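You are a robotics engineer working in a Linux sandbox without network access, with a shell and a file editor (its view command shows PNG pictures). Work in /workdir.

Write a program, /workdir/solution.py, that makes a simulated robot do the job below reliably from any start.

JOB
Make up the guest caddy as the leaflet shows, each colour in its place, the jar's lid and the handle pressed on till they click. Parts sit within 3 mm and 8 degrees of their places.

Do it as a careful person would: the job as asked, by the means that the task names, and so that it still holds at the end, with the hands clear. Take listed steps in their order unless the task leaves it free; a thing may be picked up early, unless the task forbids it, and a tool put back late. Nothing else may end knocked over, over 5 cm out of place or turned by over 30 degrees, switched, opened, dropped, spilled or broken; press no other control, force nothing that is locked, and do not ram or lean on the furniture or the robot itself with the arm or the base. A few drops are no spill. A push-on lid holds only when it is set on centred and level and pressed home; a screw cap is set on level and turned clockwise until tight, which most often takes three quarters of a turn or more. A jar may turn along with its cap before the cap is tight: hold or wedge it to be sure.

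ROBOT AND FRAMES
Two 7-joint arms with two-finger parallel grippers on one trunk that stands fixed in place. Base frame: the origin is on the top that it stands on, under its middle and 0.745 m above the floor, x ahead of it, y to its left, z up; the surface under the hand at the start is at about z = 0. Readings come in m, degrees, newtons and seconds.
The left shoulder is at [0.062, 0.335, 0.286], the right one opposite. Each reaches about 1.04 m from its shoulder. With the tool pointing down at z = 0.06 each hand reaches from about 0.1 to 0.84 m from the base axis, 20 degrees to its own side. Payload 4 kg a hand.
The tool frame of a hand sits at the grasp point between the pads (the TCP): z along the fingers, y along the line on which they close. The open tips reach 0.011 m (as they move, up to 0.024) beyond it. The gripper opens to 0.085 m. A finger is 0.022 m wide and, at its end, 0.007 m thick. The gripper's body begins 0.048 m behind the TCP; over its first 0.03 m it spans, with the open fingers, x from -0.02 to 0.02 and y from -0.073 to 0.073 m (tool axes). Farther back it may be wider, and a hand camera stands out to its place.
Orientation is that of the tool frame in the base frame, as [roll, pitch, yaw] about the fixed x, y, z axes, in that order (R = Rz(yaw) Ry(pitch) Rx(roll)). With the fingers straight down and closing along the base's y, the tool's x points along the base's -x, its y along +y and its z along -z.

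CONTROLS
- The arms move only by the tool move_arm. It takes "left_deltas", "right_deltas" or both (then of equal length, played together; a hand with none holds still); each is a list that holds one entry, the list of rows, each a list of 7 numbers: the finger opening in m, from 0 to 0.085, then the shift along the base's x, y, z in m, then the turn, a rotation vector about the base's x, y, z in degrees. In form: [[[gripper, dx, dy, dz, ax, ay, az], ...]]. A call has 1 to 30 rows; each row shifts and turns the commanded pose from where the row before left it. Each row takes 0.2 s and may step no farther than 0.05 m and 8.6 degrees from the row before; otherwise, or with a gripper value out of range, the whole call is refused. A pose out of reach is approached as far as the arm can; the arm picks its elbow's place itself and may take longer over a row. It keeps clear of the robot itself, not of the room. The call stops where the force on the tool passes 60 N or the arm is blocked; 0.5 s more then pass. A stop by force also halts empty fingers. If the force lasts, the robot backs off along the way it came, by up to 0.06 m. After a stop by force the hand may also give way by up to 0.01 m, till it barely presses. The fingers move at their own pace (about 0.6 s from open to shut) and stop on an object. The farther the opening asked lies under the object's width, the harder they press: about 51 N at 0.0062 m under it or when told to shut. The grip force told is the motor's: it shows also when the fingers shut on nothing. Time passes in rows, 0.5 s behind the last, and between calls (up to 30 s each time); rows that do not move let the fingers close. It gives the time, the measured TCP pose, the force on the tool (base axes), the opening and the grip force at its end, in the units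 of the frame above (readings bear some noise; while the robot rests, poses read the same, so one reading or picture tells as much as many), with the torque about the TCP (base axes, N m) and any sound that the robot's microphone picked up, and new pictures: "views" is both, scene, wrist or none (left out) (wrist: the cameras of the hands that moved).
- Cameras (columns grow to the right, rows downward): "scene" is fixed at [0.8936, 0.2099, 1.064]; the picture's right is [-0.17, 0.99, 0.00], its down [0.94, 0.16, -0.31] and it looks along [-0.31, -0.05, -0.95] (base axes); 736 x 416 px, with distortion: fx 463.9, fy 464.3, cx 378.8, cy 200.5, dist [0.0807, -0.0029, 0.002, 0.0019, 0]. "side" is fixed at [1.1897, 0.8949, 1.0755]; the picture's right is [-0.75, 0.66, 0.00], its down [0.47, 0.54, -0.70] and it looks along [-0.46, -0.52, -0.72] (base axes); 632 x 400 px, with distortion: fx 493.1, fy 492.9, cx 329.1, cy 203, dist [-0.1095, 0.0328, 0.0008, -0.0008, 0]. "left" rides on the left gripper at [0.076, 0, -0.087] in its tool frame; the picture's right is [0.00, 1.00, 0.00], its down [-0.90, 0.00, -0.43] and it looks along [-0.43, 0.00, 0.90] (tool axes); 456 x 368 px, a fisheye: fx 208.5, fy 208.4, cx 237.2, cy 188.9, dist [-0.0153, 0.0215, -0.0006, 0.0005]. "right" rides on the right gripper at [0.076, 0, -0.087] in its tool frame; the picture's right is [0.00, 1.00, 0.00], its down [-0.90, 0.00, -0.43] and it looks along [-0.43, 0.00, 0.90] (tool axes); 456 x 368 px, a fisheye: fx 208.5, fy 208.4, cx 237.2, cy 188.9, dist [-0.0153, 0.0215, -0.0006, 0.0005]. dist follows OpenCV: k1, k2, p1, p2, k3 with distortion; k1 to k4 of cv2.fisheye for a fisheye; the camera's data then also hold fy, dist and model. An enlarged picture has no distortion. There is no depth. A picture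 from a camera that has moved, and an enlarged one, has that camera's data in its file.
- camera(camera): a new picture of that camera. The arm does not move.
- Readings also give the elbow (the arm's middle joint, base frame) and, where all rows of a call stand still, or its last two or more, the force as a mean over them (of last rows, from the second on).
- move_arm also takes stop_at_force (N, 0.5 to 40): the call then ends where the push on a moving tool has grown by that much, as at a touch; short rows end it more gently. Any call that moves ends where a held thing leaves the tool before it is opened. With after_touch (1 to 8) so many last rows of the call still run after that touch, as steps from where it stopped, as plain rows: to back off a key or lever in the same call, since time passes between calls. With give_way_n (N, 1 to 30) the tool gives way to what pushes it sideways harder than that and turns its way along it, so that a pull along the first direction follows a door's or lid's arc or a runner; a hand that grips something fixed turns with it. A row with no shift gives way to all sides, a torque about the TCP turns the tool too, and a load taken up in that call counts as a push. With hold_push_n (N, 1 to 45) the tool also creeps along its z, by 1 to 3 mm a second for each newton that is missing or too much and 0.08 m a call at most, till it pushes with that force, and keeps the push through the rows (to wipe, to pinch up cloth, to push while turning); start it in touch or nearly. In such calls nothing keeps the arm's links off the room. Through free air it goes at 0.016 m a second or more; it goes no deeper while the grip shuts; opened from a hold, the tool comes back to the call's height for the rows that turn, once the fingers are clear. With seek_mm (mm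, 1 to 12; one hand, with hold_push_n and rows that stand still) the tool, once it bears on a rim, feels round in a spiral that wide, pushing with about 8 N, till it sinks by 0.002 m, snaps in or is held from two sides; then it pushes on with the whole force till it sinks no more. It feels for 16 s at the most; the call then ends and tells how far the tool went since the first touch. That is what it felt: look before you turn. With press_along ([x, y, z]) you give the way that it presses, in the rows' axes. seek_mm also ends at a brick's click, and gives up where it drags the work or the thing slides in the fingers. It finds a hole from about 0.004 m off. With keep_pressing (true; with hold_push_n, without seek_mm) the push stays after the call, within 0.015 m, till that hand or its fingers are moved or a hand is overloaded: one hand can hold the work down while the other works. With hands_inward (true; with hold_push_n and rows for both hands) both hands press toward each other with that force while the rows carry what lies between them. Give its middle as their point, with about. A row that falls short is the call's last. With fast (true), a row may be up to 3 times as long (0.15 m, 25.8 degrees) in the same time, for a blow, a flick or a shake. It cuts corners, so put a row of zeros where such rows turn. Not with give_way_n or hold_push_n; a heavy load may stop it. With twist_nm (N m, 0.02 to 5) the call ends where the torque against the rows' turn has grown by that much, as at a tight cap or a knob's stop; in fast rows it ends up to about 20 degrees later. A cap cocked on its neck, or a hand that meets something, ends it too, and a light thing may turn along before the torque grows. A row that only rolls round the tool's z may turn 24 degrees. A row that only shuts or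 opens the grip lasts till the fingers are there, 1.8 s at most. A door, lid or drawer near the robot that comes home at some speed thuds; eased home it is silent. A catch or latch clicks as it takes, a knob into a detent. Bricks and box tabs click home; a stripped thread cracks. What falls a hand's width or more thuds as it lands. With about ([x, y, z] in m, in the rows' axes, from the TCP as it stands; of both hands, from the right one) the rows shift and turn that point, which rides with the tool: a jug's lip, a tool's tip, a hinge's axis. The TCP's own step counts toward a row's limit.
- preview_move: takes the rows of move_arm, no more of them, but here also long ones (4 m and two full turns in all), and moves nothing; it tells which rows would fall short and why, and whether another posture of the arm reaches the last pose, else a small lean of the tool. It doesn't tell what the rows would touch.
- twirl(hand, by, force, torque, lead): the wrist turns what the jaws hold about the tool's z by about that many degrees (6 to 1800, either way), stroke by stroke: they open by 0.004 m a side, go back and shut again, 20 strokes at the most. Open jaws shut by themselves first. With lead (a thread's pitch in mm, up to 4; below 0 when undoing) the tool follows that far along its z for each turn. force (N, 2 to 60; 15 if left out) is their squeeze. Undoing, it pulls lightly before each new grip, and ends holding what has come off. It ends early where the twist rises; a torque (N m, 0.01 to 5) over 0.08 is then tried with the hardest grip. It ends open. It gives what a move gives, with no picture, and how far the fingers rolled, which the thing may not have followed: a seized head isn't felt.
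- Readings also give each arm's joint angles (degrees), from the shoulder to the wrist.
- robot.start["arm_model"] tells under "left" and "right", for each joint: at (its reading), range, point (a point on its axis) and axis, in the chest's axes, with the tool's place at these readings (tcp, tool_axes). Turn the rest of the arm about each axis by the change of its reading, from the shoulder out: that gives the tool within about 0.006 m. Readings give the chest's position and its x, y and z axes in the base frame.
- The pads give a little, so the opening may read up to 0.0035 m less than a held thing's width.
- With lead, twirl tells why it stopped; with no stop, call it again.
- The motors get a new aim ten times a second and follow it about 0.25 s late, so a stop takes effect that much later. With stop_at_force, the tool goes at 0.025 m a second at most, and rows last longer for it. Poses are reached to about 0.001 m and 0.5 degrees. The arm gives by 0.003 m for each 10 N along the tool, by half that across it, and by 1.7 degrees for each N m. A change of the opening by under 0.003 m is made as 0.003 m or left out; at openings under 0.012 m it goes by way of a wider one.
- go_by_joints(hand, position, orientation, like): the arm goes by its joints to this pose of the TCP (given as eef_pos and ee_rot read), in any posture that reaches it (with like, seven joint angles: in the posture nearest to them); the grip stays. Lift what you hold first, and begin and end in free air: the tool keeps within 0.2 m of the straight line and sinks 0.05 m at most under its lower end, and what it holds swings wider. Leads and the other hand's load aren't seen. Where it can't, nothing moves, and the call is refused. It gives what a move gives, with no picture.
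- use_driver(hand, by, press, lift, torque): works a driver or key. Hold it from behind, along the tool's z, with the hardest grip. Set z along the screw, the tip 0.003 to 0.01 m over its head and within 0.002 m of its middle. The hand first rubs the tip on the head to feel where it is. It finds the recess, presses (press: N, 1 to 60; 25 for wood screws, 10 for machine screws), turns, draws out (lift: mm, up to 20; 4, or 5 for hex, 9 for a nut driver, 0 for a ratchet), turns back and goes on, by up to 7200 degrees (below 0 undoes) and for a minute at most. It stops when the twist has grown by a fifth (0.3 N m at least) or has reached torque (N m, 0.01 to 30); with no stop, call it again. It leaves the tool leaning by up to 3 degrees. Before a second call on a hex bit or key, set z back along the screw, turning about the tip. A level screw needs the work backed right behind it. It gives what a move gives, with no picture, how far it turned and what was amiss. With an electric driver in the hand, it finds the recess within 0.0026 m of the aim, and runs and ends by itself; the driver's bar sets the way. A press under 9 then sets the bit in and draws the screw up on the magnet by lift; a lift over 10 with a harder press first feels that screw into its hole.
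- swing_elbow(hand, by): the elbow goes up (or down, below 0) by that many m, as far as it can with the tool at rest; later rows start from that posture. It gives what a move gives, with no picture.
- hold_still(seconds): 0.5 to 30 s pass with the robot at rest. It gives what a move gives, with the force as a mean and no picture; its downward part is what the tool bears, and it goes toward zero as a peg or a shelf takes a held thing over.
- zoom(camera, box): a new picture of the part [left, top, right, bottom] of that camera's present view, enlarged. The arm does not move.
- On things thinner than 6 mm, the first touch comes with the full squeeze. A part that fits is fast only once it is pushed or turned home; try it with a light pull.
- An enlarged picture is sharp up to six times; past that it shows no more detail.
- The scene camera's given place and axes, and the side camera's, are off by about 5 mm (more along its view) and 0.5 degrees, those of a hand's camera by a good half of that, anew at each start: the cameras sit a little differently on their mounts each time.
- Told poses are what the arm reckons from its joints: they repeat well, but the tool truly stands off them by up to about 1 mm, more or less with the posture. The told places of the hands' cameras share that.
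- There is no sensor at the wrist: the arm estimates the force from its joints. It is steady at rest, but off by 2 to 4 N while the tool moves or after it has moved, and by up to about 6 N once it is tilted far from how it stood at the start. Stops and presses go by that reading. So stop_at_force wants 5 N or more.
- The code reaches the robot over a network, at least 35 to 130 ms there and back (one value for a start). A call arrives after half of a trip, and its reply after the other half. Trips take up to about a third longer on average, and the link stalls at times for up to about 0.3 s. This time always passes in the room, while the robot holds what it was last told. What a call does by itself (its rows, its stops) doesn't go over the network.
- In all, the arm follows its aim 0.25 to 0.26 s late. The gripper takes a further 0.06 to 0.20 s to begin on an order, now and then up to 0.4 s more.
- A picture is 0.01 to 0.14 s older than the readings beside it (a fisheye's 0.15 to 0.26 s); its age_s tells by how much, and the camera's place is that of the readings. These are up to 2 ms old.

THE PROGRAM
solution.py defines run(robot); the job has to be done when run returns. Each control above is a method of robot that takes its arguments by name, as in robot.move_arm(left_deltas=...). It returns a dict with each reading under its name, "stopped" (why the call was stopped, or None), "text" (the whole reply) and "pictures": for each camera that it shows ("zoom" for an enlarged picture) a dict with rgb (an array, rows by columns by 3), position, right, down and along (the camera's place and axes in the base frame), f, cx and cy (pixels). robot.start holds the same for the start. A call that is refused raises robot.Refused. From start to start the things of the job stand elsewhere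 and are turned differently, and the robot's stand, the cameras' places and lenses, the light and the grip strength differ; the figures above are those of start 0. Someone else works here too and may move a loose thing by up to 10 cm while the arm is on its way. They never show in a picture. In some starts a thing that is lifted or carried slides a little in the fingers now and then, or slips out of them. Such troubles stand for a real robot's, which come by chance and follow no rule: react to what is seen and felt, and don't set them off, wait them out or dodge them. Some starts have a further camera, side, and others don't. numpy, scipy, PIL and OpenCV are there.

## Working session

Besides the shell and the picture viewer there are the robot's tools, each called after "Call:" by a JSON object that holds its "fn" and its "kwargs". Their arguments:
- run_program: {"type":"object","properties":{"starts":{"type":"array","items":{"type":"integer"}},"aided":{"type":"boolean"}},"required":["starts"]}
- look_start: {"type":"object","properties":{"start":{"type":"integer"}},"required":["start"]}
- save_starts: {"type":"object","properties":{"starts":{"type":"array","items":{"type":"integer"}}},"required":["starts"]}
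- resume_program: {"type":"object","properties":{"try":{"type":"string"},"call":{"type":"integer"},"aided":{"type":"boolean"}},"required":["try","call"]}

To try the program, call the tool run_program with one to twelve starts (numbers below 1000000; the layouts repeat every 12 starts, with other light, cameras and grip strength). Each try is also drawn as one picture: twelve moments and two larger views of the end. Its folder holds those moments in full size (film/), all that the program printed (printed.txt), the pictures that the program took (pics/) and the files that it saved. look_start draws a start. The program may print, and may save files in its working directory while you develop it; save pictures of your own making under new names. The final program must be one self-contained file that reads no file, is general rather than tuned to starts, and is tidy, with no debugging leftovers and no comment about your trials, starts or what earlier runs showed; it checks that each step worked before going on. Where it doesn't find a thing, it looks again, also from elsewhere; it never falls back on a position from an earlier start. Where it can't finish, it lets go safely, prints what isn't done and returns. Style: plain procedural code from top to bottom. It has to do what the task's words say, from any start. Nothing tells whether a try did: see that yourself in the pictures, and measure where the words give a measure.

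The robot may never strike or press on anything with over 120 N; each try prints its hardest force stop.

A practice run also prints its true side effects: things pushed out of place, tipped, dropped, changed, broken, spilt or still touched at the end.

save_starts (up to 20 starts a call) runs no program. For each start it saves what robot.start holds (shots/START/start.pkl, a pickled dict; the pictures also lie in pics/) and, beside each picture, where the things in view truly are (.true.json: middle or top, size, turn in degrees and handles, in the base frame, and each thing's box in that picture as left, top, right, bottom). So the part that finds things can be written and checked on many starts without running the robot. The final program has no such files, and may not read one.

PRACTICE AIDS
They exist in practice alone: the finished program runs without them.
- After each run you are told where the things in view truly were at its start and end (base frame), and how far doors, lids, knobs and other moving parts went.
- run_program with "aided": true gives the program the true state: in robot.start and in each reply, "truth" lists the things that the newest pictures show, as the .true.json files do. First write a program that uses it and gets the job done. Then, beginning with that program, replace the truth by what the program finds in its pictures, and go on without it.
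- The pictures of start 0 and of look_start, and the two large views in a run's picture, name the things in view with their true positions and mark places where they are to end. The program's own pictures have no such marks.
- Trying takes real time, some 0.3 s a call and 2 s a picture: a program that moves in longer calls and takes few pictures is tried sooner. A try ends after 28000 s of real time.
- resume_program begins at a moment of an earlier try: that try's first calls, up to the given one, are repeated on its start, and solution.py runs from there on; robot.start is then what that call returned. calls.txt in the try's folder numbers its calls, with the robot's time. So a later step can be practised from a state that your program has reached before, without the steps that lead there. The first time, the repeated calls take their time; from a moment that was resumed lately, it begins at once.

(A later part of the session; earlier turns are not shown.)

```bash
cd /workdir; cat src/10_shapes.py src/20_vision.py
```

```text
"""Makes up the guest caddy in the order of its leaflet.

Every part has a small model of its edges. The parts are found by colour, measured by fitting
the model to enlarged pictures, measured again in the hand, and lowered in under force watch.
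The tray's frame has its origin on the mat under the tray's middle, x toward the front row,
y along the tray. A part's frame has its origin in the middle of its underside.
"""
from contextlib import suppress
from itertools import accumulate, product
from types import SimpleNamespace

import cv2
import numpy as np
from scipy.ndimage import map_coordinates
from scipy.optimize import least_squares
from scipy.spatial import cKDTree
from scipy.spatial.transform import Rotation

MM = 0.001
DEG = np.pi / 180
UP = np.array([0.0, 0.0, 1.0])
HANDS = ("left", "right")
SHOULDER = {"left": np.array([0.062, 0.335, 0.286]), "right": np.array([0.062, -0.335, 0.286])}
UPPER_ARM, FOREARM, HAND_LENGTH = 0.421, 0.314, 0.307
ARM_REACH = 0.705
OPEN = 0.085
MAT_Z = 0.012
FLOOR = 6

state = SimpleNamespace()


class Stuck(Exception):
    """The job cannot go on."""


# ---------------------------------------------------------------- frames

def frame(x=0.0, y=0.0, z=0.0, yaw=0.0):
    pose = np.eye(4)
    pose[:3, :3] = Rotation.from_euler("z", yaw, degrees=True).as_matrix()
    pose[:3, 3] = x, y, z
    return pose


def twist(six):
    """The pose that shifts by six[:3] and turns by the rotation vector six[3:]."""
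    pose = np.eye(4)
    pose[:3, :3] = Rotation.from_rotvec(six[3:]).as_matrix()
    pose[:3, 3] = six[:3]
    return pose


def turned(axis, degrees):
    return twist(np.r_[0, 0, 0, np.eye(3)[axis] * degrees * DEG])


def inverse(pose):
    return np.linalg.inv(pose)


def carry(pose, points):
    return np.asarray(points) @ pose[:3, :3].T + pose[:3, 3]


def raised(pose, height):
    return frame(z=height) @ pose


def backed(pose, distance):
    return pose @ frame(z=-distance)


def yaw_of(pose):
    """Heading of a pose, taken from its y axis, which is level for parts and tools alike."""
    return np.degrees(np.arctan2(-pose[0, 1], pose[1, 1]))


def tilt_of(pose):
    return np.degrees(np.arccos(np.clip(pose[2, 2], -1, 1)))


def turn_between(start, end):
    return Rotation.from_matrix(end[:3, :3] @ start[:3, :3].T).as_rotvec(degrees=True)


def pointing_down(x, y, z, yaw):
    return frame(x, y, z, yaw) @ turned(1, 180)


# ---------------------------------------------------------------- models, in mm

def block(middle, half, edges=True):
    return ("box" if edges else "mass", np.array(middle) * MM, np.array(half) * MM)


def rod(middle, radius, half, axis=2, ends=False):
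    return ("drum" if ends else "rod", np.array(middle) * MM, radius * MM, half * MM, axis)


def line(start, end):
    return ("line", np.array(start) * MM, np.array(end) * MM)


def ring(middle, radius):
    return ("ring", np.array(middle) * MM, radius * MM)


def rectangle(a, b, z):
    return [edge for s in (-1, 1) for edge in (line((s * a, -b, z), (s * a, b, z)),
                                               line((-a, s * b, z), (a, s * b, z)))]


def tray_shape():
    shape = rectangle(73, 130, 32) + rectangle(64.2, 121.1, 32) + rectangle(64.2, 121.2, FLOOR - 0.3)
    for s in (-1, 1):
        shape += [block((s * 68.6, 0, 16), (4.4, 130, 16), False),
                  block((0, s * 125.5, 16), (73, 4.5, 16), False),
                  rod((0, s * 137.5, 18), 7.55, 12.5), ring((0, s * 137.5, 32.5), 7.55),
                  ring((0, s * 137.5, 32.5), 5.5), ring((0, s * 137.5, 30.4), 4.4)]
        for side in (-3.7, 3.7):
            shape.append(line((side, s * 121, 32), (side, s * 125, 32)))
            shape += [line((s * 64.2, y + side, 32), (s * 68.2, y + side, 32)) for y in (-33, 33)]
    return shape


def divider_shape(half_length, notches, low, high):
    shape = [block((0, 0, 17), (3, half_length, 16.8))]
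    for y in [notch + side for notch in notches for side in (-3.5, 3.5)]:
        shape += [line((x, y, low), (x, y, high)) for x in (-3, 3)]
        shape += [line((-3, y, z), (3, y, z)) for z in (low, high)]
    return shape


def holder_shape(half_length, hole_y, hole_radius):
    holes = [ring((0, s * hole_y, 21.95 + end * (22.05 - depth)), hole_radius + 1.2 - depth)
             for s, end, depth in product((-1, 1), (-1, 1), (0, 1.2))]
    return [block((0, 0, 21.9), (28.75, half_length, 21.8))] + holes


def soap_shape(radius=6.5):
    core = np.array([19.8, 30.8, 10.8]) - radius
    shape = []
    for k in range(3):
        u, v = np.eye(3)[(k + 1) % 3], np.eye(3)[(k + 2) % 3]
        shape.append(block((0, 0, 10.8), core + radius * np.eye(3)[k], False))
        shape += [rod((a * u + b * v) * core + (0, 0, 10.8), radius, core[k], k) for a in (-1, 1) for b in (-1, 1)]
    return shape


def handle_shape():
    shape = [rod((0, 0, 125.6), 8.9, 49.7, 1, True)]
    for s in (-1, 1):
        shape += [rod((0, s * 137.4, 53), 3.8, 53), rod((0, s * 85, 125.8), 3.7, 35, 1),
                  block((0, s * 130, 116), (4, 10, 10), False)]
    return shape


SHAPES = {
    "tray": tray_shape(),
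    "long divider": divider_shape(124.4, (-33, 33), 17, 33.8),
    "short divider": divider_shape(67.4, (0,), 0.1, 17),
    "bottle block": holder_shape(40.85, 20.65, 14.1),
    "brush block": holder_shape(28.5, 15, 5.5),
    "dish": [block((0, 0, 22), (28.5, 40.6, 21.7))] + rectangle(23, 34.2, 43.2),
    "bottle": [rod((0, 0, 31.7), 13.6, 31.1, 2, True), rod((0, 0, 75.4), 10.9, 7.9, 2, True),
               rod((0, 0, 65), 10, 3)],
    "brush": [rod((0, 0, 48), 4.9, 48), block((0, 0, 114.7), (2.3, 4.7, 13)),
              block((6.5, 0, 116.6), (4.15, 4.15, 10.1))],
    "jar": [rod((0, 0, 25.6), 27.75, 25.4, 2, True), rod((0, 0, 54.7), 24.55, 3.8),
            ring((0, 0, 58.5), 24.55), ring((0, 0, 58.5), 22.5)],
    "lid": [rod((0, 0, 6.6), 27.45, 6.5, 2, True), ring((0, 0, 14.9), 26), ring((0, 0, 0.1), 24.8)],
    "soap": soap_shape(),
    "carton": [block((0, 0, 35), (27.35, 19.85, 34.8))],
    "handle": handle_shape(),
}

# What holds a part where it first stands, and stays there.
STANDS = {
    "tray": [block((a * 70, b * 126, 6), (12, 14, 6)) for a in (-1, 1) for b in (-1, 1)],
    "long divider": [block((0, s * 92, 6), (9.5, 7, 6)) for s in (-1, 1)],
    "short divider": [block((0, s * 47, 6), (9.5, 7, 6)) for s in (-1, 1)],
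    "brush": [rod((0, 0, 15), 11, 15)],
    "handle": [rod((0, s * 137.5, 13), 10, 13) for s in (-1, 1)],
}


# Points on the slope behind the mat that the leaflet stays behind, in the tray's frame.
LEAFLET = cKDTree([(-0.157 - 0.11 * rise, y, 0.3 * rise - MAT_Z)
                   for rise in np.linspace(0, 1, 60) for y in np.linspace(-0.3, 0.3, 75)])


def tip_of(opening):
    """How far the finger tips reach beyond the TCP: they swing on an arc."""
    return np.sqrt(0.0575 ** 2 - (0.037 - (0.0854 - opening) / 2) ** 2) - 0.033


def gripper_shape(opening):
    """Boxes round the fingers, knuckles, body, camera and wrist, in the tool's frame."""
    pad, tip = opening / MM / 2, tip_of(opening) / MM
    spans = [(-20, 20, -65, 65, -90, -52), (-40, 40, -40, 40, -150, -63),
             (40, 100, -24, 24, -125, -72), (-48, 48, -48, 48, -320, -130)]
    for low, high, depth, x in ((0, 13, 7.5, 11), (13, 24, 11, 11), (24, 38, 17, 14), (38, 62, 32, 20)):
        inner = pad + (3 if low >= 38 else 0)
        spans += [(-x, x, *sorted((s * inner, s * (pad + depth))), tip - high, tip - low) for s in (-1, 1)]
    spans = np.array(spans, float)
    return [block((s[::2] + s[1::2]) / 2, (s[1::2] - s[::2]) / 2, False) for s in spans]


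def extent(piece):
    """Middle and half sizes of the box round a solid piece of a model; None for a mere edge."""
    if piece[0] in ("box", "mass"):
        return piece[1], piece[2]
    if piece[0] in ("rod", "drum"):
        return piece[1], np.where(np.arange(3) == piece[4], piece[3], piece[2])
    return None


CORNERS = np.array([(a, b, c) for a in (-1, 1) for b in (-1, 1) for c in (-1, 1)])


def bounds(shape):
    """Middle and half sizes of the box round a whole model."""
    corners = np.vstack([e[0] + CORNERS * e[1] for e in map(extent, shape) if e])
    return (corners.max(0) + corners.min(0)) / 2, (corners.max(0) - corners.min(0)) / 2


def middle_of(part):
    return carry(part.pose, bounds(SHAPES[part.kind])[0])


def outline(shape, eye, step):
    """Points on the edges and silhouettes of a model as seen from eye, and the edges' directions."""
    points, directions = [], []

    def add_line(start, end):
        length = np.linalg.norm(end - start)
        count = max(min(6, int(length / (0.9 * MM)) + 1), int(length / step))
        margin = min(0.2, 0.0015 / length)
        points.append(start + np.linspace(margin, 1 - margin, count)[:, None] * (end - start))
        directions.append(np.tile((end - start) / length, (count, 1)))

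    def add_ring(middle, radius, k):
        u, v = np.eye(3)[(k + 1) % 3], np.eye(3)[(k + 2) % 3]
        angle = np.linspace(0, 2 * np.pi, max(16, int(2 * np.pi * radius / step)), endpoint=False)[:, None]
        points.append(middle + radius * (np.cos(angle) * u + np.sin(angle) * v))
        directions.append(np.cos(angle) * v - np.sin(angle) * u)

    for kind, first, *rest in shape:
        if kind == "line":
            add_line(first, rest[0])
        elif kind == "ring":
            add_ring(first, rest[0], 2)
        elif kind == "box":
            for k in range(3):
                for corner in CORNERS[CORNERS[:, k] < 0]:
                    add_line(first + corner * rest[0], first + (corner + 2 * np.eye(3)[k]) * rest[0])
        elif kind in ("rod", "drum"):
            radius, half, k = rest
            axis = np.eye(3)[k]
            toward = (eye - first) * (1 - axis)
            distance = np.linalg.norm(toward)
            for s in (-1, 1):
                if kind == "drum":
                    add_ring(first + s * half * axis, radius, k)
                if distance > radius:
                    near = radius / distance
                    flank = radius * (near * toward + s * np.sqrt(1 - near ** 2) * np.cross(axis, toward)) / distance
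                    add_line(first + flank - half * axis, first + flank + half * axis)
    return np.vstack(points), np.vstack(directions)


def hidden_by(shape, pose, eye, points, swell=-0.3 * MM):
    """Which of the points lie behind a model at that pose, as seen from eye."""
    back = inverse(pose)
    eye = carry(back, eye)
    rays = carry(back, points) - eye
    rays[np.abs(rays) < 1e-9] = 1e-9
    hidden = np.zeros(len(rays), bool)
    for piece in shape:
        if not extent(piece):
            continue
        middle, half = extent(piece)
        origin = eye - middle
        a, b = (-half - swell - origin) / rays, (half + swell - origin) / rays
        enter, leave = np.minimum(a, b).max(1), np.maximum(a, b).min(1)
        if piece[0] in ("rod", "drum"):
            flat = np.arange(3) != piece[4]
            square, mixed = (rays[:, flat] ** 2).sum(1), rays[:, flat] @ origin[flat]
            root = np.sqrt(np.maximum(mixed ** 2 - square * (origin[flat] @ origin[flat] - (piece[2] + swell) ** 2), 0))
            enter, leave = np.maximum(enter, (-mixed - root) / square), np.minimum(leave, (root - mixed) / square)
        hidden |= (enter < leave) & (enter < 1) & (leave > 0)
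    return hidden


# ---------------------------------------------------------------- pictures

def told_pose(picture):
    pose = np.eye(4)
    u, _, vt = np.linalg.svd(np.array([picture["right"], picture["down"], picture["along"]]).T)
    pose[:3, :3], pose[:3, 3] = u @ vt, picture["position"]
    return pose


def arm_models(hand):
    """Model and pose of an arm's two long links."""
    joints = SHOULDER[hand], np.array(state.now[hand + "_elbow"]), wrist_of(tool_pose(hand))
    for start, end in zip(joints, joints[1:]):
        pose = twist(np.r_[(start + end) / 2, Rotation.align_vectors([end - start], [UP])[0].as_rotvec()])
        yield [rod((0, 0, 0), 55, np.linalg.norm(end - start) / MM / 2 + 50)], pose


def make_view(camera, picture):
    """A picture with its camera's corrected pose and the hands that may stand in its way."""
    rgb = np.asarray(picture["rgb"], np.float32)
    told = told_pose(picture)
    hands = [(gripper_shape(width_of(hand)), tool_pose(hand), hand) for hand in HANDS]
    hands += [(*link, None) for hand in HANDS if hand != camera for link in arm_models(hand)]
    return SimpleNamespace(camera=camera, lens=picture, told=told, pose=told @ state.mount[camera], hands=hands,
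                           soft=cv2.GaussianBlur(16 * np.sqrt(rgb + 8), (0, 0), 0.8))


def project(lens, pose, points):
    """Pixels of points for a camera at that pose; far outside the picture for points behind it."""
    local = (np.asarray(points) - pose[:3, 3]) @ pose[:3, :3]
    ahead = np.maximum(local[..., 2], 1e-4)
    x, y = local[..., 0] / ahead, local[..., 1] / ahead
    square = x * x + y * y
    if lens.get("model") == "fisheye":
        radius = np.sqrt(square) + 1e-9
        angle = np.arctan(radius)
        scale = angle * np.polyval([*lens["dist"][::-1], 1], angle ** 2) / radius
        x, y = x * scale, y * scale
    elif lens.get("model") == "radial":
        k1, k2, p1, p2, k3 = lens["dist"]
        scale = np.polyval([k3, k2, k1, 1], np.minimum(square, 2))
        x, y = (x * scale + 2 * p1 * x * y + p2 * (square + 2 * x * x),
                y * scale + p1 * (square + 2 * y * y) + 2 * p2 * x * y)
    return np.stack([lens["f"] * x + lens["cx"] - 0.5, lens.get("fy", lens["f"]) * y + lens["cy"] - 0.5], -1)


def pixels_at(view, image, points):
    """The picture's values at a two-dimensional array of points."""
    where = np.clip(project(view.lens, view.pose, points), -1e4, 1e4).astype(np.float32)
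    return cv2.remap(image, where[..., 0], where[..., 1], cv2.INTER_LINEAR, borderMode=cv2.BORDER_REPLICATE)


def in_sight(view, points, cover=()):
    """Which points lie in the picture and behind neither a hand nor one of the covering models."""
    where = project(view.lens, view.pose, points)
    seen = ((where > 3) & (where < np.array(view.soft.shape[1::-1]) - 4)).all(1)
    if view.lens.get("model") == "fisheye":
        seen &= np.hypot(*(where - (view.lens["cx"], view.lens["cy"])).T) < 1.08 * view.lens["f"]
    for shape, pose, hand in view.hands:
        own = hand == view.camera
        pieces = shape[:1] + shape[4:] if own else shape
        seen[seen] = ~hidden_by(pieces, pose, view.pose[:3, 3], points[seen], (0.5 if own else 6) * MM)
    for shape, pose in cover:
        seen[seen] = ~hidden_by(shape, pose, view.pose[:3, 3], points[seen])
    return seen


def ask(control, **arguments):
    """Calls one of the robot's controls. Keeps its readings and counts the clicks that it heard."""
    reply = getattr(state.robot, control)(**arguments)
    state.now = state.now | reply
    state.clicks += any(sound in reply["text"].partition("heard:")[2] for sound in ("snap", "click"))


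def look(camera):
    ask("camera", camera=camera)
    return make_view(camera, state.now["pictures"][camera])


def look_at(camera, points):
    """An enlarged picture round the points; the whole picture if they are out of its field."""
    lens = state.robot.start["pictures"][camera]
    told = tool_pose(camera) @ state.seat[camera] if camera in HANDS else told_pose(lens)
    where = project(lens, told @ state.mount[camera], points)
    size = np.array(lens["rgb"].shape[1::-1])
    low, high = np.clip(where.min(0) - 2, 0, size), np.clip(where.max(0) + 2, 0, size)
    if (high - low).min() < 4:
        return look(camera)
    grow = np.maximum(size.max() / 6 - (high - low), 0) / 2
    box = np.r_[np.maximum(low - grow, 0), np.minimum(high + grow, size)]
    ask("zoom", camera=camera, box=box.tolist())
    return make_view(camera, state.now["pictures"]["zoom"])


def box_round(shape, pose, margin):
    middle, half = bounds(shape)
    return carry(pose, middle + CORNERS * (half + margin))


# ---------------------------------------------------------------- fitting a model to pictures

STEPS = 41


def edge_profiles(shape, pose, views, reach, cover):
    """Edge strength across the model's visible edges, up to reach to either side of each point.

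    Returns the points, the directions of search, the profiles and each point's size of a pixel.
    """
    found = []
    spacing = max(1.5 * MM, bounds(shape)[1].max() / 30)
    for view in views:
        eye = view.pose[:3, 3]
        points, along = outline(shape, carry(inverse(pose), eye), spacing)
        points, along = carry(pose, points), along @ pose[:3, :3].T
        rays = points - eye
        across = np.cross(rays, along)
        lean = np.linalg.norm(across, axis=1) / np.linalg.norm(rays, axis=1)
        keep = (lean > 0.15) & in_sight(view, points, [(shape, pose), *cover])
        if not keep.any():
            continue
        points, along, across, lean = points[keep], along[keep], across[keep], lean[keep]
        across /= np.linalg.norm(across, axis=1)[:, None]
        shift = project(view.lens, view.pose, points + 1e-4 * across) - project(view.lens, view.pose, points)
        pixel = 1e-4 / np.linalg.norm(shift, axis=1)
        stride = np.maximum(pixel, reach / (STEPS // 2))[:, None, None] * 0.7
        grid = points[:, None] + np.linspace(-reach, reach, STEPS)[:, None] * across[:, None]
        slide = np.minimum(2.5 * pixel / lean, 1.5 * MM)[:, None, None] * along[:, None]
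        change = sum(s * pixels_at(view, view.soft, grid + s * stride * across[:, None] + k * slide)
                     for s in (-1, 1) for k in (-1, 0, 1))
        found.append((points, across, np.linalg.norm(change, axis=2) / 3, pixel))
    return [np.concatenate(column) for column in zip(*found)]


def fit(shape, pose, views, doubt, axes=None, cover=()):
    """Fits a model's pose to the edges in the views.

    doubt is how far the pose may be off: three shifts (mm) and three turns (degrees), in the
    axes and about the origin of the frame axes (by default level, at the model's middle).
    Returns the pose and the share of the visible outline that lies on an edge.
    """
    doubt = np.array(doubt) * np.repeat([MM, DEG], 3) + 1e-7
    middle, half = bounds(shape)
    axes = frame(*carry(pose, middle)) if axes is None else axes
    start, moved = inverse(axes) @ pose, np.zeros(6)
    draws = np.random.default_rng(0).uniform(-1, 1, (1500, 6))
    draws *= np.linspace(0, 1, len(draws))[:, None] ** 0.2
    spread = max(doubt[:3].max(), doubt[3:].max() * half.max())
    scales = [0.5 ** k for k in range(7) if spread * 0.5 ** k > 0.7 * MM]
    support = 0.0
    for scale in scales + [0, 0, 0]:
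        reach = max(1.5 * spread * scale, 1.6 * MM)
        profiles = edge_profiles(shape, pose, views, reach, cover)
        if not profiles or len(profiles[0]) < 12:
            return pose, 0.0
        points, across, strength, pixel = profiles
        across = across @ axes[:3, :3]
        effect = np.c_[across, np.cross(carry(inverse(axes), points) - moved[:3], across)]
        level = strength / (strength + 10)
        rows = np.arange(len(points))
        if scale:
            some = rows[::1 + len(rows) // 500]
            level = cv2.GaussianBlur(level, (0, 1), 1.5)
            step = np.zeros(6)
            for share in (1, 0.5, 0.25):
                tries = step + draws * doubt * scale * share
                index = np.rint((tries @ effect[some].T / reach + 1) * (STEPS // 2)).astype(int)
                score = level[some, np.clip(index, 0, STEPS - 1)].mean(1)
                step = tries[np.argmax(score - 0.01 * (((moved + tries) / doubt) ** 2).sum(1))]
        else:
            offsets = np.linspace(-reach, reach, STEPS)
            peaks = (strength >= np.roll(strength, 1, 1)) & (strength > np.roll(strength, -1, 1))
            peaks[:, [0, -1]] = False
            slack = np.maximum(pixel, 0.25 * MM)
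            best = (peaks * level * np.exp(-0.5 * (offsets / (slack[:, None] + 0.4 * MM)) ** 2)).argmax(1)
            real = peaks[rows, best] & (strength[rows, best] > 4)
            weight, step = real * level[rows, best] / slack ** 2, np.zeros(6)
            for _ in range(4):
                miss = offsets[best] - effect @ step
                trust = weight / (1 + (miss / slack) ** 2) / 10
                normal = effect.T @ (effect * trust[:, None]) + np.diag(4 / doubt ** 2)
                step = np.linalg.solve(normal, effect.T @ (trust * offsets[best]) - 4 * moved / doubt ** 2)
            support = np.mean(real & (np.abs(miss) < slack + 0.15 * MM))
        turn = Rotation.from_rotvec(step[3:]) * Rotation.from_rotvec(moved[3:])
        moved = np.r_[moved[:3] + step[:3], turn.as_rotvec()]
        pose = axes @ twist(moved) @ start
    return pose, support
```

```bash
cd /workdir; ls runs/028_start32 | head -30; ls runs/028_start32 | wc -l; cat dev/truth.py | head -30; cat dev/t16.py; cat dev/w_log.py; cat dev/w_stress.py; cat dev/mk.sh; cat dev/final.py; df -h /workdir | tail -1
```

```text
calls.txt
film
film.png
first.pkl
fits
log.txt
pics
printed.txt
solution.py
state_00_call72.pkl
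state_01_call107.pkl
state_02_call138.pkl
state_03_call167.pkl
state_04_call192.pkl
state_05_call221.pkl
state_06_call249.pkl
state_07_call277.pkl
state_08_call308.pkl
state_09_call344.pkl
state_10_call377.pkl
state_11_call439.pkl
state_12_call469.pkl
state_13_call500.pkl
state_14_call529.pkl
state_15_call555.pkl
state_16_call598.pkl
state_17_call629.pkl
state_18_call665.pkl
28
import json,glob,numpy as np
def things(s):
    out={}
    for f in glob.glob(f'/workdir/shots/{s}/pics/*.true.json'):
        for t in json.load(open(f))['things']: out[(t['name'],tuple(t['centre']))]=t
    return list(out.values())
from ld import *
from rf import loadfit
import re
for run in sys.argv[1:]:
    try: P=load_state(run,16)
    except Exception: continue
    soap=P['soap']; dish=P['soap dish']
    if not soap.done: continue
    L=open(f'/workdir/runs/{run}/log.txt').read().split('PLACE soap True')[1].split('\n'); out=[]
    for l in L:
        if 'STEP' in l: out.append('|'+l.split('STEP ')[1].split(' t ')[0])
        if 'felt proud' in l: out.append('PRESS')
        m=re.search(r'fit (\d+) (measure_hosts tray|look_after lid|look_over soap|measure_hosts jar|look_after handle)',l)
        if m:
            F=loadfit(run,int(m[1]))
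            a,s=fit(SHAPES['soap'],soap.pose,[F.view],(4,4,.3,.3,.3,4),cover=[c for c in F.cover if c[0] is not SHAPES['soap'] and len(c[0])!=15])
            cov=[(SHAPES['soap'],a)]+[c for c in F.cover if len(c[0]) not in (15,9)]
            d,s2=fit(SHAPES['dish'],dish.pose,[F.view],(3,3,.3,.3,.3,2),cover=cov)
            if s>.75: out.append('(%.1f,%.1f)'%tuple((tp(a)-(33.5,-78.5,0,0,0,0))[:2])+('d(%.1f,%.1f)'%tuple((tp(d)-(33.5,-78.5,0,0,0,0))[:2]) if s2>.75 else ''))
    print(run,'(%.1f,%.1f)'%tuple((tp(soap.pose)-(33.5,-78.5,0,0,0,0))[:2]),' '.join(out))
import sys, os, pickle, time, traceback
sys.path.insert(0, '/workdir/dev')
import dbg
cv2.setNumThreads(1)
np.set_printoptions(precision=2, suppress=True, linewidth=200)
_S = SimpleNamespace(calls=0, pics=0, f=None, t0=time.time(), part='')
def note(*a):
    if _S.f is None: _S.f = open('log.txt', 'w')
    print(f'[{_S.calls}]', *[round(float(x), 4) if isinstance(x, (float, np.floating)) else x for x in a], file=_S.f, flush=True)
_KNOWN = ('time', 'left', 'right', 'chest')
class _Proxy:
    def __init__(s, r): s.r = r; s.start = r.start; s.Refused = r.Refused
    def __getattr__(s, n):
        def call(**k):
            o = getattr(s.r, n)(**k); _S.calls += 1
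            if n not in ('zoom', 'camera', 'preview_move'):
                extra = [l for l in o['text'].split('\n') if not l.startswith(_KNOWN)]
                extra = [l.split('; the commanded')[0].replace('the force on the tool changed by as much as was asked', 'touch') for l in extra]
                if extra: note('  !', n, extra)
                for h in HANDS:
                    if getattr(state, 'tray', None) is not None:
                        e = np.array(o[h + '_elbow']); p = np.eye(4); p[:3, :3] = Rotation.from_euler('xyz', o[h + '_ee_rot'], degrees=True).as_matrix(); p[:3, 3] = o[h + '_eef_pos']
                        t = np.linspace(0, 1, 15)[:, None]; pts = np.vstack([SHOULDER[h] + t * (e - SHOULDER[h]), e + t * (wrist_of(p) - e)])
                        d = LEAFLET.query(carry(inverse(state.tray), pts))[0].min()
                        if d < .06: note('  arm near leaflet', h, d, o[h + '_joint angles'])
            return o
        return call
_fit = fit
def fit(shape, pose, views, doubt, axes=None, cover=()):
    T, s = _fit(shape, pose, views, doubt, axes, cover)
    chain = []; fr = sys._getframe(1)
    while fr and len(chain) < 8: chain.append(fr.f_code.co_name); fr = fr.f_back
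    chain = [c for c in chain if c not in ('judge', 'examine', 'look_closely', '<genexpr>', '<listcomp>', 'best_of')]
    if len(views) == 1 and chain[0] not in ('search', 'notice_moves', 'see_tray', 'true_hand_camera'):
        name = [k for k, v in SHAPES.items() if v is shape] or ['?']
        who = chain[0]
        os.makedirs('fits', exist_ok=True); _S.pics += 1
        me = SimpleNamespace(outline=outline, carry=carry, inverse=inverse, in_sight=in_sight, project=project)
        cv2.imwrite(f'fits/{_S.pics:03d}.jpg', dbg.draw(me, views[0], [(shape, T)], 1, cover)[:, :, ::-1])
        v = views[0]; pickle.dump((name[0], pose, {**vars(v), 'soft': None, 'lens': {**v.lens, 'rgb': cv2.imencode('.png', np.asarray(v.lens['rgb']))[1]}}, doubt, axes, cover, T), open(f'fits/{_S.pics:03d}.pkl', 'wb'))
        d = step_between(np.eye(4), inverse(axes) @ T @ inverse(pose) @ axes) if axes is not None else step_between(inverse(state.tray) @ pose, inverse(state.tray) @ T)
        note('   fit', _S.pics, who, name[0], round(s, 2), d / (MM, MM, MM, 1, 1, 1))
    return T, s
_step = do_step
def do_step(part):
    if not RESUME or state.parts.index(part) >= int(RESUME.split('state_')[1][:2]): pickle.dump({k: v for k, v in vars(state).items() if k not in ('robot', 'now')}, open(f'state_{state.parts.index(part):02d}_call{_S.calls}.pkl', 'wb'))
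    if RESUME and state.parts.index(part) < int(RESUME.split('state_')[1][:2]): return
    if ONLY and state.parts.index(part) not in ONLY: return
    if state.parts.index(part) >= STOP: raise Stuck('stop')
    note('STEP', part.name, 't', state.now['time'], 'real', round(time.time() - _S.t0))
    _step(part)
def dump(tag, part, views, *rest):
    _S.dumps = getattr(_S, 'dumps', 0) + 1
    V = [{**vars(v), 'soft': None, 'lens': {**v.lens, 'rgb': cv2.imencode('.png', np.asarray(v.lens['rgb']))[1]}} for v in views]
    pickle.dump(({k: v for k, v in vars(state).items() if k not in ('robot', 'now')}, part.name, V, rest), open(f'{tag}_{_S.dumps}.pkl', 'wb'))
    note('dump', tag, _S.dumps, part.name)
STOP = 99
ONLY = None
RESUME = None
_run = run
def run(robot):
    global survey
    if RESUME:
        saved = pickle.load(open(RESUME, 'rb'))
        first = pickle.load(open(os.path.dirname(RESUME) + '/first.pkl', 'rb'))
        now = dict(robot.start); p = _Proxy(robot); p.start = first; _S.calls = int(RESUME.split('call')[1][:-4]); pickle.dump(first, open('first.pkl', 'wb'))
        def survey():
            fresh = state.parts
            vars(state).update(saved); state.now = first | now
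            for a, b in zip(state.parts, fresh):
                a.place = b.place
                for k, v in vars(b).items(): vars(a).setdefault(k, v)
    else:
        p = _Proxy(robot); pickle.dump(dict(robot.start), open('first.pkl', 'wb'))
    try: _run(p)
    except Exception:
        note(traceback.format_exc()); raise
    finally: note('END real', round(time.time() - _S.t0))
import random
RATE = 0.25
RATES = {}
_R = SimpleNamespace(armed=None, rng=None, truth=[], n={})
_carry_out = carry_out
def carry_out(plan):
    _R.rng = _R.rng or random.Random(float(state.tray[0, 3]))
    rate = RATES.get(plan.part.kind, RATE) / (1 + 3 * _R.n.get(plan.part.name, 0))
    _R.armed = (_R.rng.random() < .3 and 'lift' or 'travel') if _R.rng.random() < rate else None
    try: _carry_out(plan)
    finally: _R.armed = None
def _drop(hand, steps):
    part = load_of(hand); _R.armed = None; _R.n[part.name] = _R.n.get(part.name, 0) + 1
    w = state.opening[hand]; wide = min(OPEN, part.width + .012)
    rows = [[float(w if k < len(steps) - 2 else wide), *map(float, s)] for k, s in enumerate(steps)] + [[float(wide)] + [0.] * 6]
    ask('move_arm', **{hand + '_deltas': [rows[-30:]]}, views='none'); pause(hand); pause(hand); note('DROP', part.name)
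    return 'the held thing left the tool'
_follow, _draw = follow, draw
def follow(hand, poses):
    if _R.armed == 'travel' and load_of(hand):
        path = list(accumulate(spaced([tool_pose(hand), *poses]), stepped, initial=tool_pose(hand)))
        k = _R.rng.randint(2, len(path)); j = max(1, k - 8)
        if j > 1 and _follow(hand, path[1:j]): return state.now['stopped']
        return _drop(hand, spaced([tool_pose(hand), *path[j:k]]))
    return _follow(hand, poses)
def draw(hand, shift):
    if _R.armed == 'lift' and load_of(hand):
        return _drop(hand, np.tile(np.r_[shift, 0, 0, 0] / 6, (6, 1)))
    return _draw(hand, shift)
_ask = ask
_NAMES = {'green': 'shampoo', 'yellow': 'conditioner', 'blue': 'body wash', 'pink': 'lotion', 'orange': 'bath cap', 'teal': 'travel tooth', 'red': 'travel tooth', 'lavender': 'lavender', 'slate': 'toothbrush block'}
def ask(control, **k):
    _ask(control, **k)
    if control in ('zoom', 'camera') and state.now.get('truth'): _R.truth = (_R.truth + list(state.now['truth']))[-80:]
_find_again = find_again
def find_again(part):
    _R.truth = []
    _find_again(part)
    key = _NAMES.get(part.colour) or ('nail' if part.kind == 'carton' else part.kind)
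    seen = {(tuple(t.get('centre', ())), t.get('tilt'), t.get('yaw')) for t in _R.truth if key in t['name']}
    if part.pose is not None: seen = sorted(seen, key=lambda t: np.linalg.norm(t[0] - middle_of(part)))[:1]
    for c, tilt, yaw in seen: note('   TRUE', part.name, carry(inverse(state.tray), c) / MM, 'tilt', tilt, part.pose is not None and ('tilt', round(tilt_of(part.pose)), 'miss', ((middle_of(part) - c) / MM).round(1)))
_step2 = do_step
def do_step(part):
    if part.host and not part.host.done or getattr(part, 'failed', 0): return
    try: _step2(part)
    except Stuck as e:
        if str(e) == 'stop': raise
        note('FAILED', part.name, e); print('FAILED', e); part.failed = 1
        pickle.dump({k: v for k, v in vars(state).items() if k not in ('robot', 'now')}, open(f'failed_{state.parts.index(part):02d}.pkl', 'wb'))
        if 'divider' in part.kind: raise
#!/bin/bash
# mk.sh [python statements appended]; env W = extra wrappers
cd /workdir; python3 dev/build.py log $W; for a in "$@"; do echo "$a" >> solution.py; done; python3 dev/names.py solution.py
import re, ast, sys
sys.path.insert(0,'/workdir/dev')
from build import source
s=''.join(l for l in source().splitlines(True) if not re.match(r'\s*(note|dump)\(',l))
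s=re.sub(r'\n{4,}','\n\n\n',s)
ast.parse(s)
assert not re.search(r'\b(note|dump)\(',s)
open('/workdir/solution.py','w').write(s)
print(len(s.splitlines()),'lines; longest',max(map(len,s.splitlines())))
/dev/vda        252G  8.2G   74G  11% /
```

```bash
cd /workdir; for r in runs/028_* runs/029_*; do echo "== $r"; awk '/STEP soap t/{f=1} /STEP jar.s lid/{f=0} f' $r/log.txt | grep -E "measure_in_hand|measure_hosts dish|put soap|look_after|PLACE|plan|DROP" | tail -7 | cut -c1-150; grep -E "look_over soap" $r/log.txt | tail -1| cut -c1-150; done
```

```text
== runs/028_start29
[528] plan soap place right 0.062 0.075 13.9839
[548]    fit 80 measure_in_hand soap 0.95 [-0.03  0.16  0.24 -0.01  0.23  0.02]
[555] put soap short -0.8364 slide 4.0848 off [ 0.95 -0.03  3.25 -0.13  0.24 -0.04] [0.7, 0.7, -2.4]
[559]    fit 83 look_after soap 0.92 [-0.84 -0.4   0.98 -0.    0.06 -0.01]
[559] PLACE soap True [-0.02  0.23  0.15] in tray [ 34.51 -79.6   43.43]
[688]    fit 103 look_over soap 0.9 [-0.29  0.67  0.69  0.15  0.01 -0.06]
== runs/028_start30
[567] plan soap place left 0.062 0.075 14.2635
[583]    fit 93 measure_in_hand soap 0.88 [ 0.34 -1.29  0.27 -0.05 -0.17  0.14]
[590] put soap short 0.1266 slide 4.9485 off [-0.1  -0.21  5.08 -0.14 -0.07  0.28] [-0.5, 2.2, 0.1]
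[594]    fit 96 look_after soap 0.85 [-0.51 -0.09  0.77 -0.05  0.04 -0.09]
[594] PLACE soap True [-0.5   0.04  0.9 ] in tray [ 33.34 -78.86  44.53]
[744]    fit 119 look_over soap 0.84 [ 1.05 -0.48  1.01  0.09 -0.44  0.04]
== runs/028_start31
== runs/028_start32
[529] plan soap place left 0.062 0.075 12.8981
[544]    fit 81 measure_in_hand soap 0.95 [-0.12  0.23 -0.   -0.16  0.08  0.11]
[551] put soap short -0.2294 slide 4.8435 off [-0.58 -0.32  4.61 -0.26  0.14  0.15] [-0.4, 0.2, 0.5]
[555]    fit 84 look_after soap 0.95 [-0.79  0.33  0.62  0.05  0.05  0.11]
[555] PLACE soap True [-1.42 -0.1   0.4 ] in tray [ 32.49 -79.09  44.24]
[663]    fit 101 look_over soap 0.85 [ 1.62  0.18  0.2   0.25 -0.51  1.63]
== runs/028_start33
[554] plan soap rest right 0.04 0.053 14.4493
[568] plan soap place left 0.062 0.075 13.1487
[590]    fit 92 measure_in_hand soap 0.9 [ 0.6   0.62  0.48 -0.07  0.18  0.03]
[597] put soap short 0.1265 slide 4.323 off [-0.03  0.04  4.45  0.18 -0.11 -0.01] [0.4, 0.5, 0.5]
[601]    fit 95 look_after soap 0.94 [-0.28  0.97  0.1   0.09  0.02  0.13]
[601] PLACE soap True [-0.26  1.08  0.23] in tray [ 34.14 -78.32  43.64]
[702]    fit 113 look_over soap 0.9 [ 1.48 -0.47  0.29  0.17 -2.72  0.85]
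== runs/028_start34
[529] put soap short 0.456 slide 0.0 off [ 0.23 -0.02  0.46  0.11 -0.28  0.19] [-0.1, 0.5, 1.6]
[533]    fit 80 look_after soap 0.94 [0.09 0.29 0.27 0.04 0.   0.04]
[533] plan soap place left 0.062 0.075 14.1428
[555]    fit 82 measure_in_hand soap 0.9 [ 0.3   0.67  0.   -0.11  0.02  0.06]
[561] put soap short -0.1212 slide 4.1421 off [-0.13  0.01  4.02  0.09  0.09  0.1 ] [0.0, -1.3, 0.1]
[565]    fit 85 look_after soap 0.96 [-0.87  0.3   1.02  0.01  0.06 -0.  ]
[565] PLACE soap True [-1.04  0.34  0.9 ] in tray [ 32.98 -78.86  44.2 ]
[668]    fit 103 look_over soap 0.88 [0.59 0.09 0.4  0.14 0.04 0.05]
== runs/029_start1008
[1056]    fit 139 measure_in_hand soap 0.87 [ 0.21 -0.46  1.12 -0.12  0.57  0.2 ]
[1056]    fit 140 measure_in_hand soap 0.92 [-0.21 -0.63  1.55 -0.14  0.91  0.24]
[1058]    fit 142 measure_hosts dish 0.94 [ 0.82 -0.23 -0.24 -0.    0.01 -0.02]
[1058]    fit 143 measure_hosts dish 0.94 [ 1.68 -0.4  -0.32  0.    0.02  0.34]
[1064] put soap short -0.2874 slide 3.1494 off [ 0.3  -0.09  2.86 -0.02 -0.13  0.06] [-0.5, 0.9, 0.9]
[1068]    fit 144 look_after soap 0.99 [-0.64 -0.1   0.8   0.01  0.05  0.06]
[1068] PLACE soap True [-1.09  0.23  0.52] in tray [ 34.13 -78.68  44.2 ]
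[1167]    fit 160 look_over soap 0.92 [ 0.94 -0.6  -0.39  0.21 -0.37  0.59]
== runs/029_start1009
[718] plan soap place left 0.062 0.075 13.4353
[742]    fit 112 measure_in_hand soap 0.94 [ 0.68 -1.13  1.56  0.21  0.32 -0.18]
[744]    fit 114 measure_hosts dish 0.95 [ 0.89 -0.45 -0.42  0.    0.01  0.38]
[744]    fit 115 measure_hosts dish 0.95 [ 1.33 -0.29 -0.32  0.01  0.01  0.65]
[750] put soap short -0.2475 slide 3.2833 off [-0.56 -0.15  3.04  0.11  0.13  0.29] [2.7, -0.9, 0.1]
[754]    fit 116 look_after soap 0.99 [-1.12 -0.01  1.04 -0.04  0.07 -0.09]
[754] PLACE soap True [-2.53  0.17  0.8 ] in tray [ 32.27 -78.6   44.34]
[1016]    fit 158 look_over soap 0.9 [ 0.34 -0.04  0.82  0.16 -0.3  -0.42]
== runs/029_start1010
[629] plan soap place right 0.04 0.053 12.9158
[648]    fit 95 measure_in_hand soap 0.99 [ 0.28  0.41 -0.15  0.01 -0.21  0.13]
[650]    fit 97 measure_hosts dish 0.8 [ 1.91  1.4   0.24 -0.01  0.    0.14]
[650]    fit 98 measure_hosts dish 0.88 [ 0.95 -0.83  0.21 -0.01  0.    0.25]
[656] put soap short 0.5923 slide 0.0 off [-0.08  0.57  0.59  0.04 -0.32  0.14] [0.0, -0.1, 3.0]
[660]    fit 99 look_after soap 0.94 [ 0.13 -0.11  0.13  0.15  0.01  0.08]
[660] PLACE soap True [0.02 1.22 0.72] in tray [ 33.6  -78.45  44.93]
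[843]    fit 122 look_over soap 0.86 [-0.6  -1.22  0.93  0.19 -0.44 -0.06]
== runs/029_start1011
[796] plan soap place left 0.062 0.075 14.1439
[818]    fit 106 measure_in_hand soap 0.91 [-0.67 -0.99  0.42  0.1   0.01  0.09]
[820]    fit 108 measure_hosts dish 0.93 [ 0.19 -0.45 -0.59 -0.    0.01 -0.06]
[820]    fit 109 measure_hosts dish 0.93 [ 1.72 -1.06 -0.7  -0.    0.02  0.02]
[822] put soap short -0.1457 slide 4.77 off [ 0.27  0.03  4.62  0.1  -0.06  0.12] [-2.1, 1.5, 1.3]
[826]    fit 110 look_after soap 0.92 [-0.55  0.79  0.51 -0.04  0.03 -0.08]
[826] PLACE soap True [-1.06  1.65  0.37] in tray [ 34.18 -77.91  43.65]
[1025]    fit 135 look_over soap 0.85 [ 3.05  0.01  0.6   0.18 -0.43  0.46]
== runs/029_start1012
[887] plan soap place left 0.062 0.075 14.1436
[909]    fit 126 measure_in_hand soap 0.88 [-0.37 -0.33  0.22 -0.17  0.25  0.16]
[911]    fit 128 measure_hosts dish 0.98 [ 0.45 -0.07  0.57  0.01  0.    0.11]
[911]    fit 129 measure_hosts dish 1.0 [ 1.08 -0.33  0.69  0.01  0.    0.2 ]
[917] put soap short 0.5111 slide 4.4147 off [ 0.25 -0.1   4.93  0.1   0.01 -0.15] [-0.1, -2.5, 0.3]
[921]    fit 130 look_after soap 0.9 [ 0.39  0.1  -0.37  0.02 -0.02  0.05]
[921] PLACE soap True [-0.16  0.37  0.14] in tray [ 34.42 -78.46  44.84]
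[1041]    fit 151 look_over soap 0.95 [ 3.67  1.17  2.16 -2.54 -2.62  0.06]
== runs/029_start1013
[601]    fit 88 measure_in_hand soap 0.84 [-0.08 -0.74 -0.01  0.06  0.01 -0.  ]
[601]    fit 89 measure_in_hand soap 0.87 [-0.12 -0.73  0.01  0.05  0.11  0.02]
[603]    fit 91 measure_hosts dish 0.93 [-0.54  0.22 -0.69 -0.    0.01  0.01]
[603]    fit 92 measure_hosts dish 0.93 [ 1.25  0.32 -0.75  0.    0.02  0.43]
[609] put soap short 0.0271 slide 5.1823 off [ 0.14  0.44  5.21 -0.13 -0.22  0.09] [0.0, -0.5, 0.9]
[613]    fit 93 look_after soap 0.97 [-0.3  -0.42  0.53 -0.07  0.03 -0.17]
[613] PLACE soap True [-1.09  1.02  0.55] in tray [ 33.3  -78.25  43.88]
[742]    fit 114 look_over soap 0.9 [ 2.03  0.03  0.92  0.1  -0.43 -0.33]
== runs/029_start1014
== runs/029_start1015
[970]    fit 164 measure_in_hand handle 0.96 [ 0.02  0.2   0.21 -0.09 -0.01 -0.07]
[980]    fit 166 measure_in_hand handle 0.97 [ 0.23 -0.03  0.14  0.02 -0.06 -0.01]
[990]    fit 168 measure_in_hand handle 0.83 [-0.21 -0.11 -0.08  0.4  -0.18  0.06]
[990]    fit 169 measure_in_hand handle 0.87 [-0.04 -0.23 -1.86  0.66 -0.93  0.12]
[1000]    fit 170 look_after handle 0.82 [-0.56  0.12  0.04  0.04 -0.21  0.06]
[1000]    fit 171 look_after handle 0.88 [-0.23  0.07 -0.   -0.   -0.    0.04]
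[1000] plan handle place left 0.018 0.031 12.4701
[765]    fit 111 look_over soap 0.83 [ 0.54 -0.12  0.5  -0.01 -0.36 -0.36]
== runs/029_start1016
[1256] DROP handle
[1260] plan handle place left 0.018 0.031 12.2183
[1279]    fit 189 measure_in_hand handle 0.84 [ 0.05 -0.6   0.62 -0.35 -0.64 -0.23]
[1279]    fit 190 measure_in_hand handle 0.94 [-0.22 -0.62  3.45  0.18 -0.76 -0.3 ]
[1289]    fit 192 look_after handle 0.87 [-0.28  0.27  0.06  0.05 -0.   -0.16]
[1305]    fit 193 look_after handle 0.88 [-0.03 -0.27 -0.27  0.05 -0.03  0.05]
[1305] PLACE handle True [ 0.13 -0.74  1.49] in tray [ 0.13 -0.73  9.49]
[1229]    fit 181 look_over soap 0.97 [ 0.31  0.19  0.67  0.07 -0.4   0.16]
== runs/029_start1017
```

```bash
cd /workdir; ls runs/029_start1011/pics | wc -l; ls runs/029_start1011/pics | tail -8; ls runs/029_start1011/film | head -20; cat runs/029_start1011/printed.txt | tail -20 | cut -c1-400; awk '/STEP soap t/{f=1} f' runs/029_start1011/log.txt | cut -c1-170 | head -90
```

```text
664
977_left.json
977_left.png
978_zoom.json
978_zoom.png
987_zoom.json
987_zoom.png
993_zoom.json
993_zoom.png
00_0s.png
01_47s.png
02_99s.png
03_168s.png
04_273s.png
05_438s.png
06_619s.png
07_803s.png
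08_992s.png
09_1223s.png
10_1506s.png
11_1813s.png
FAILED there is no way to take the teal toothbrush
[769] STEP soap t 1310.1 real 1694
[769] plan soap rest right 0.04 0.053 14.4624
[779]    fit 102 grip soap 1.0 [ 0.29 -0.81  1.14  0.01  0.06  0.3 ]
[786] grip 40.0 21.2
[790]    fit 103 measure_in_hand soap 0.98 [-0.26  0.19  0.18  0.02 -0.18 -0.03]
[792]   ! move_arm ['stopped in row 7 (right hand): touch']
[792] put soap short 0.7667 slide 0.0 off [-0.17  0.2   0.77 -0.14 -0.09 -0.3 ] [0.4, 0.6, 1.6]
[796]    fit 104 look_after soap 1.0 [-0.16 -0.22  0.37  0.03 -0.   -0.02]
[796] plan soap place left 0.062 0.075 14.1439
[806]    fit 105 grip soap 1.0 [ 0.06  1.61 -0.53  0.08  0.05 -0.04]
[814] grip 62.1 16.9
[818]    fit 106 measure_in_hand soap 0.91 [-0.67 -0.99  0.42  0.1   0.01  0.09]
[819]    fit 107 measure_hosts tray 0.86 [-0.06  0.28  0.38  0.04 -0.   -0.01]
[820]    fit 108 measure_hosts dish 0.93 [ 0.19 -0.45 -0.59 -0.    0.01 -0.06]
[820]    fit 109 measure_hosts dish 0.93 [ 1.72 -1.06 -0.7  -0.    0.02  0.02]
[822] put soap short -0.1457 slide 4.77 off [ 0.27  0.03  4.62  0.1  -0.06  0.12] [-2.1, 1.5, 1.3]
[826]    fit 110 look_after soap 0.92 [-0.55  0.79  0.51 -0.04  0.03 -0.08]
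[826] PLACE soap True [-1.06  1.65  0.37] in tray [ 34.18 -77.91  43.65]
[826] STEP jar's lid t 1397.6 real 1782
[826] plan jar's lid place left 0.055 0.068 15.0584
[834]    fit 111 grip lid 1.0 [-0.25 -0.26 -0.2  -0.11 -0.09  0.  ]
[842] grip 54.7 42.2
[847]    fit 112 measure_in_hand lid 0.95 [-0.9  -0.55 -0.34  0.13 -0.57 -0.  ]
[848]    fit 113 measure_hosts tray 0.84 [-0.22 -0.01 -0.1  -0.01  0.   -0.  ]
[849]    fit 114 measure_hosts jar 0.9 [-0.27 -0.19  0.72  0.05 -0.04 -0.  ]
[849]    fit 115 measure_hosts jar 0.9 [ 0.06  0.49  0.58  0.05 -0.03 -0.  ]
[855] put jar's lid short 0.9097 slide 0.0 off [ 0.99  0.06  0.91  0.08  0.03 -0.03] [-2.5, 1.4, 5.2]
[856]   ! move_arm ['heard: snap']
[859]    fit 116 look_after lid 0.93 [-0.12  0.02  0.18  0.06 -0.06  0.  ]
[867]   ! move_arm ['stopped in row 5 (left hand): touch']
[867] press [-0.8 -0.4  0. ] [ 0.28  0.19  0.5  -0.24  0.14 -0.2 ] 1
[868] press [-0.9 -0.6  1.5] [ 0.28  0.09  0.5  -0.29 -0.08 -0.2 ] 1
[869] press [-0.9 -0.2  4.5] [ 0.18 -0.01  0.4  -0.36 -0.2  -0.2 ] 1
[870] press [-0.5 -0.1  7.3] [-0.02 -0.11  0.4  -0.31 -0.39 -0.2 ] 1
[871] press [ 0.4 -1.1 11.2] [-0.32  0.29  0.4  -0.48 -0.54 -0.2 ] 1
[871] felt proud 1.4942
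[874]    fit 117 look_after lid 0.89 [-0.41 -0.15  0.27  0.06 -0.12  0.  ]
[874] PLACE jar's lid True [ 0.45 -0.04  1.37] in tray [33.95  0.4  60.11]
[874] STEP orange carton t 1461.2 real 1870
[874] plan orange carton place left 0.055 0.068 15.719
[881]    fit 118 grip carton 1.0 [ 0.02 -1.    0.19 -0.25 -0.08  0.07]
[884] grip 54.7 3.2
[889] DROP orange carton
[890] LOST orange carton [ -5.13 121.44 120.33  -0.17  -0.01  -0.02]
[894]     search orange carton 0.4547 0.574 [-15.66 173.82  -0.42   0.03  -0.03   9.76]
[895]     search orange carton 0.2288 0.391 [  1.29 184.26  -0.32  -0.02  -0.05  99.83]
[896]     search orange carton 0.7874 1.0 [-21.55 223.39  21.48  89.75   7.7    7.68]
[909] dump round 5 orange carton
[909]    mould 0.935
[909] find_again orange carton 0.9608 [ -21.53  223.96   20.51  -10.83  122.58 -122.13]
[909]    TRUE orange carton [-15.79 188.31  20.04] tilt 90 ('tilt', 90, 'miss', array([0.2, 1.2, 0.3]))
[909] plan orange carton rest left 0.055 0.068 15.6397
[916]    fit 119 grip carton 1.0 [-0.33  0.04 -0.1   0.02 -0.17  0.14]
[920] grip 54.7 4.3
[925]    fit 120 measure_in_hand carton 0.99 [-1.08  0.32  0.81 -0.02 -0.01  0.16]
[927] put orange carton short -0.5839 slide 0.0 off [ 0.32 -0.02 -0.58  0.34  0.02  0.11] [-2.2, 1.2, 4.3]
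[931]    fit 121 look_after carton 1.0 [ 0.06 -0.45  0.47 -0.17  0.01  0.05]
[931] plan orange carton rest right 0.055 0.068 13.9997
[943]    fit 122 grip carton 1.0 [ 0.12 -1.81  0.51 -0.02 -0.02  0.01]
[947] grip 54.7 2.0
[953]    fit 123 measure_in_hand carton 0.93 [ 0.02  0.1   0.79  0.04 -0.12 -0.06]
[955]   ! move_arm ['stopped in row 8 (right hand): touch']
[955] put orange carton short -0.688 slide 0.0 off [ 0.12  0.41 -0.69  0.16  0.07 -0.27] [-1.8, 2.1, 1.3]
[959]    fit 124 look_after carton 0.91 [-0.15  0.4   0.65 -0.09  0.03  0.01]
[959] plan orange carton place left 0.055 0.068 15.2387
[970]    fit 125 grip carton 0.98 [ 0.24  1.09 -0.92 -0.52 -0.23 -0.04]
[970]    fit 126 grip carton 0.95 [-0.01 -0.49  0.    0.   -0.   -0.01]
[977] grip 54.1 2.5
[981]    fit 127 measure_in_hand carton 0.94 [-0.72  0.46  0.64  0.21  0.24  0.  ]
[982]    fit 128 measure_hosts tray 0.94 [ 0.42  0.05  0.04 -0.01  0.   -0.03]
[988] put orange carton short -0.9082 slide 0.0 off [ 0.19 -0.27 -0.91 -0.28 -0.12  0.  ] [-1.6, 0.5, 3.5]
[992]    fit 129 look_after carton 0.9 [-0.02  0.26  0.07  0.42  0.04  0.04]
[992] PLACE orange carton True [ 0.31 -0.35 -0.84] in tray [33.81 57.45  5.16]
[992] STEP white carton t 1654.8 real 2088
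[992] plan white carton place left 0.055 0.068 15.4614
[999]    fit 130 grip carton 0.99 [-0.4   0.3  -0.26  0.04 -0.12  0.28]
[1005] grip 54.7 2.7
[1009]    fit 131 measure_in_hand carton 0.93 [-0.62 -0.    0.47 -0.25  0.31  0.05]
[1010]    fit 132 measure_hosts tray 0.94 [ 0.26  0.09 -0.03 -0.01 -0.   -0.01]
[1016] put white carton short -0.1462 slide 0.0 off [-0.24 -0.01 -0.15 -0.02  0.04  0.17] [-1.0, 2.7, 3.3]
[1020]    fit 133 look_after carton 0.98 [-0.11 -0.17  0.21  0.41 -0.06 -0.07]
[1020] PLACE white carton True [-0.39 -0.2   0.07] in tray [33.11 99.    6.07]
[1024]    fit 134 look_over brush 0.86 [-0.1  -0.43 -0.01  0.01 -0.19 -0.42]
[1024] over red toothbrush True
[1025]    fit 135 look_over soap 0.85 [ 3.05  0.01  0.6   0.18 -0.43  0.46]
[1025] over soap True
[1026]    fit 136 look_over carton 0.96 [ 0.01  0.03 -0.41  0.68 -0.05 -0.02]
[1026] over orange carton True
[1027]    fit 137 look_over carton 0.99 [-0.16 -0.17  0.58  0.53  0.06  0.  ]
[1027] over white carton True
```

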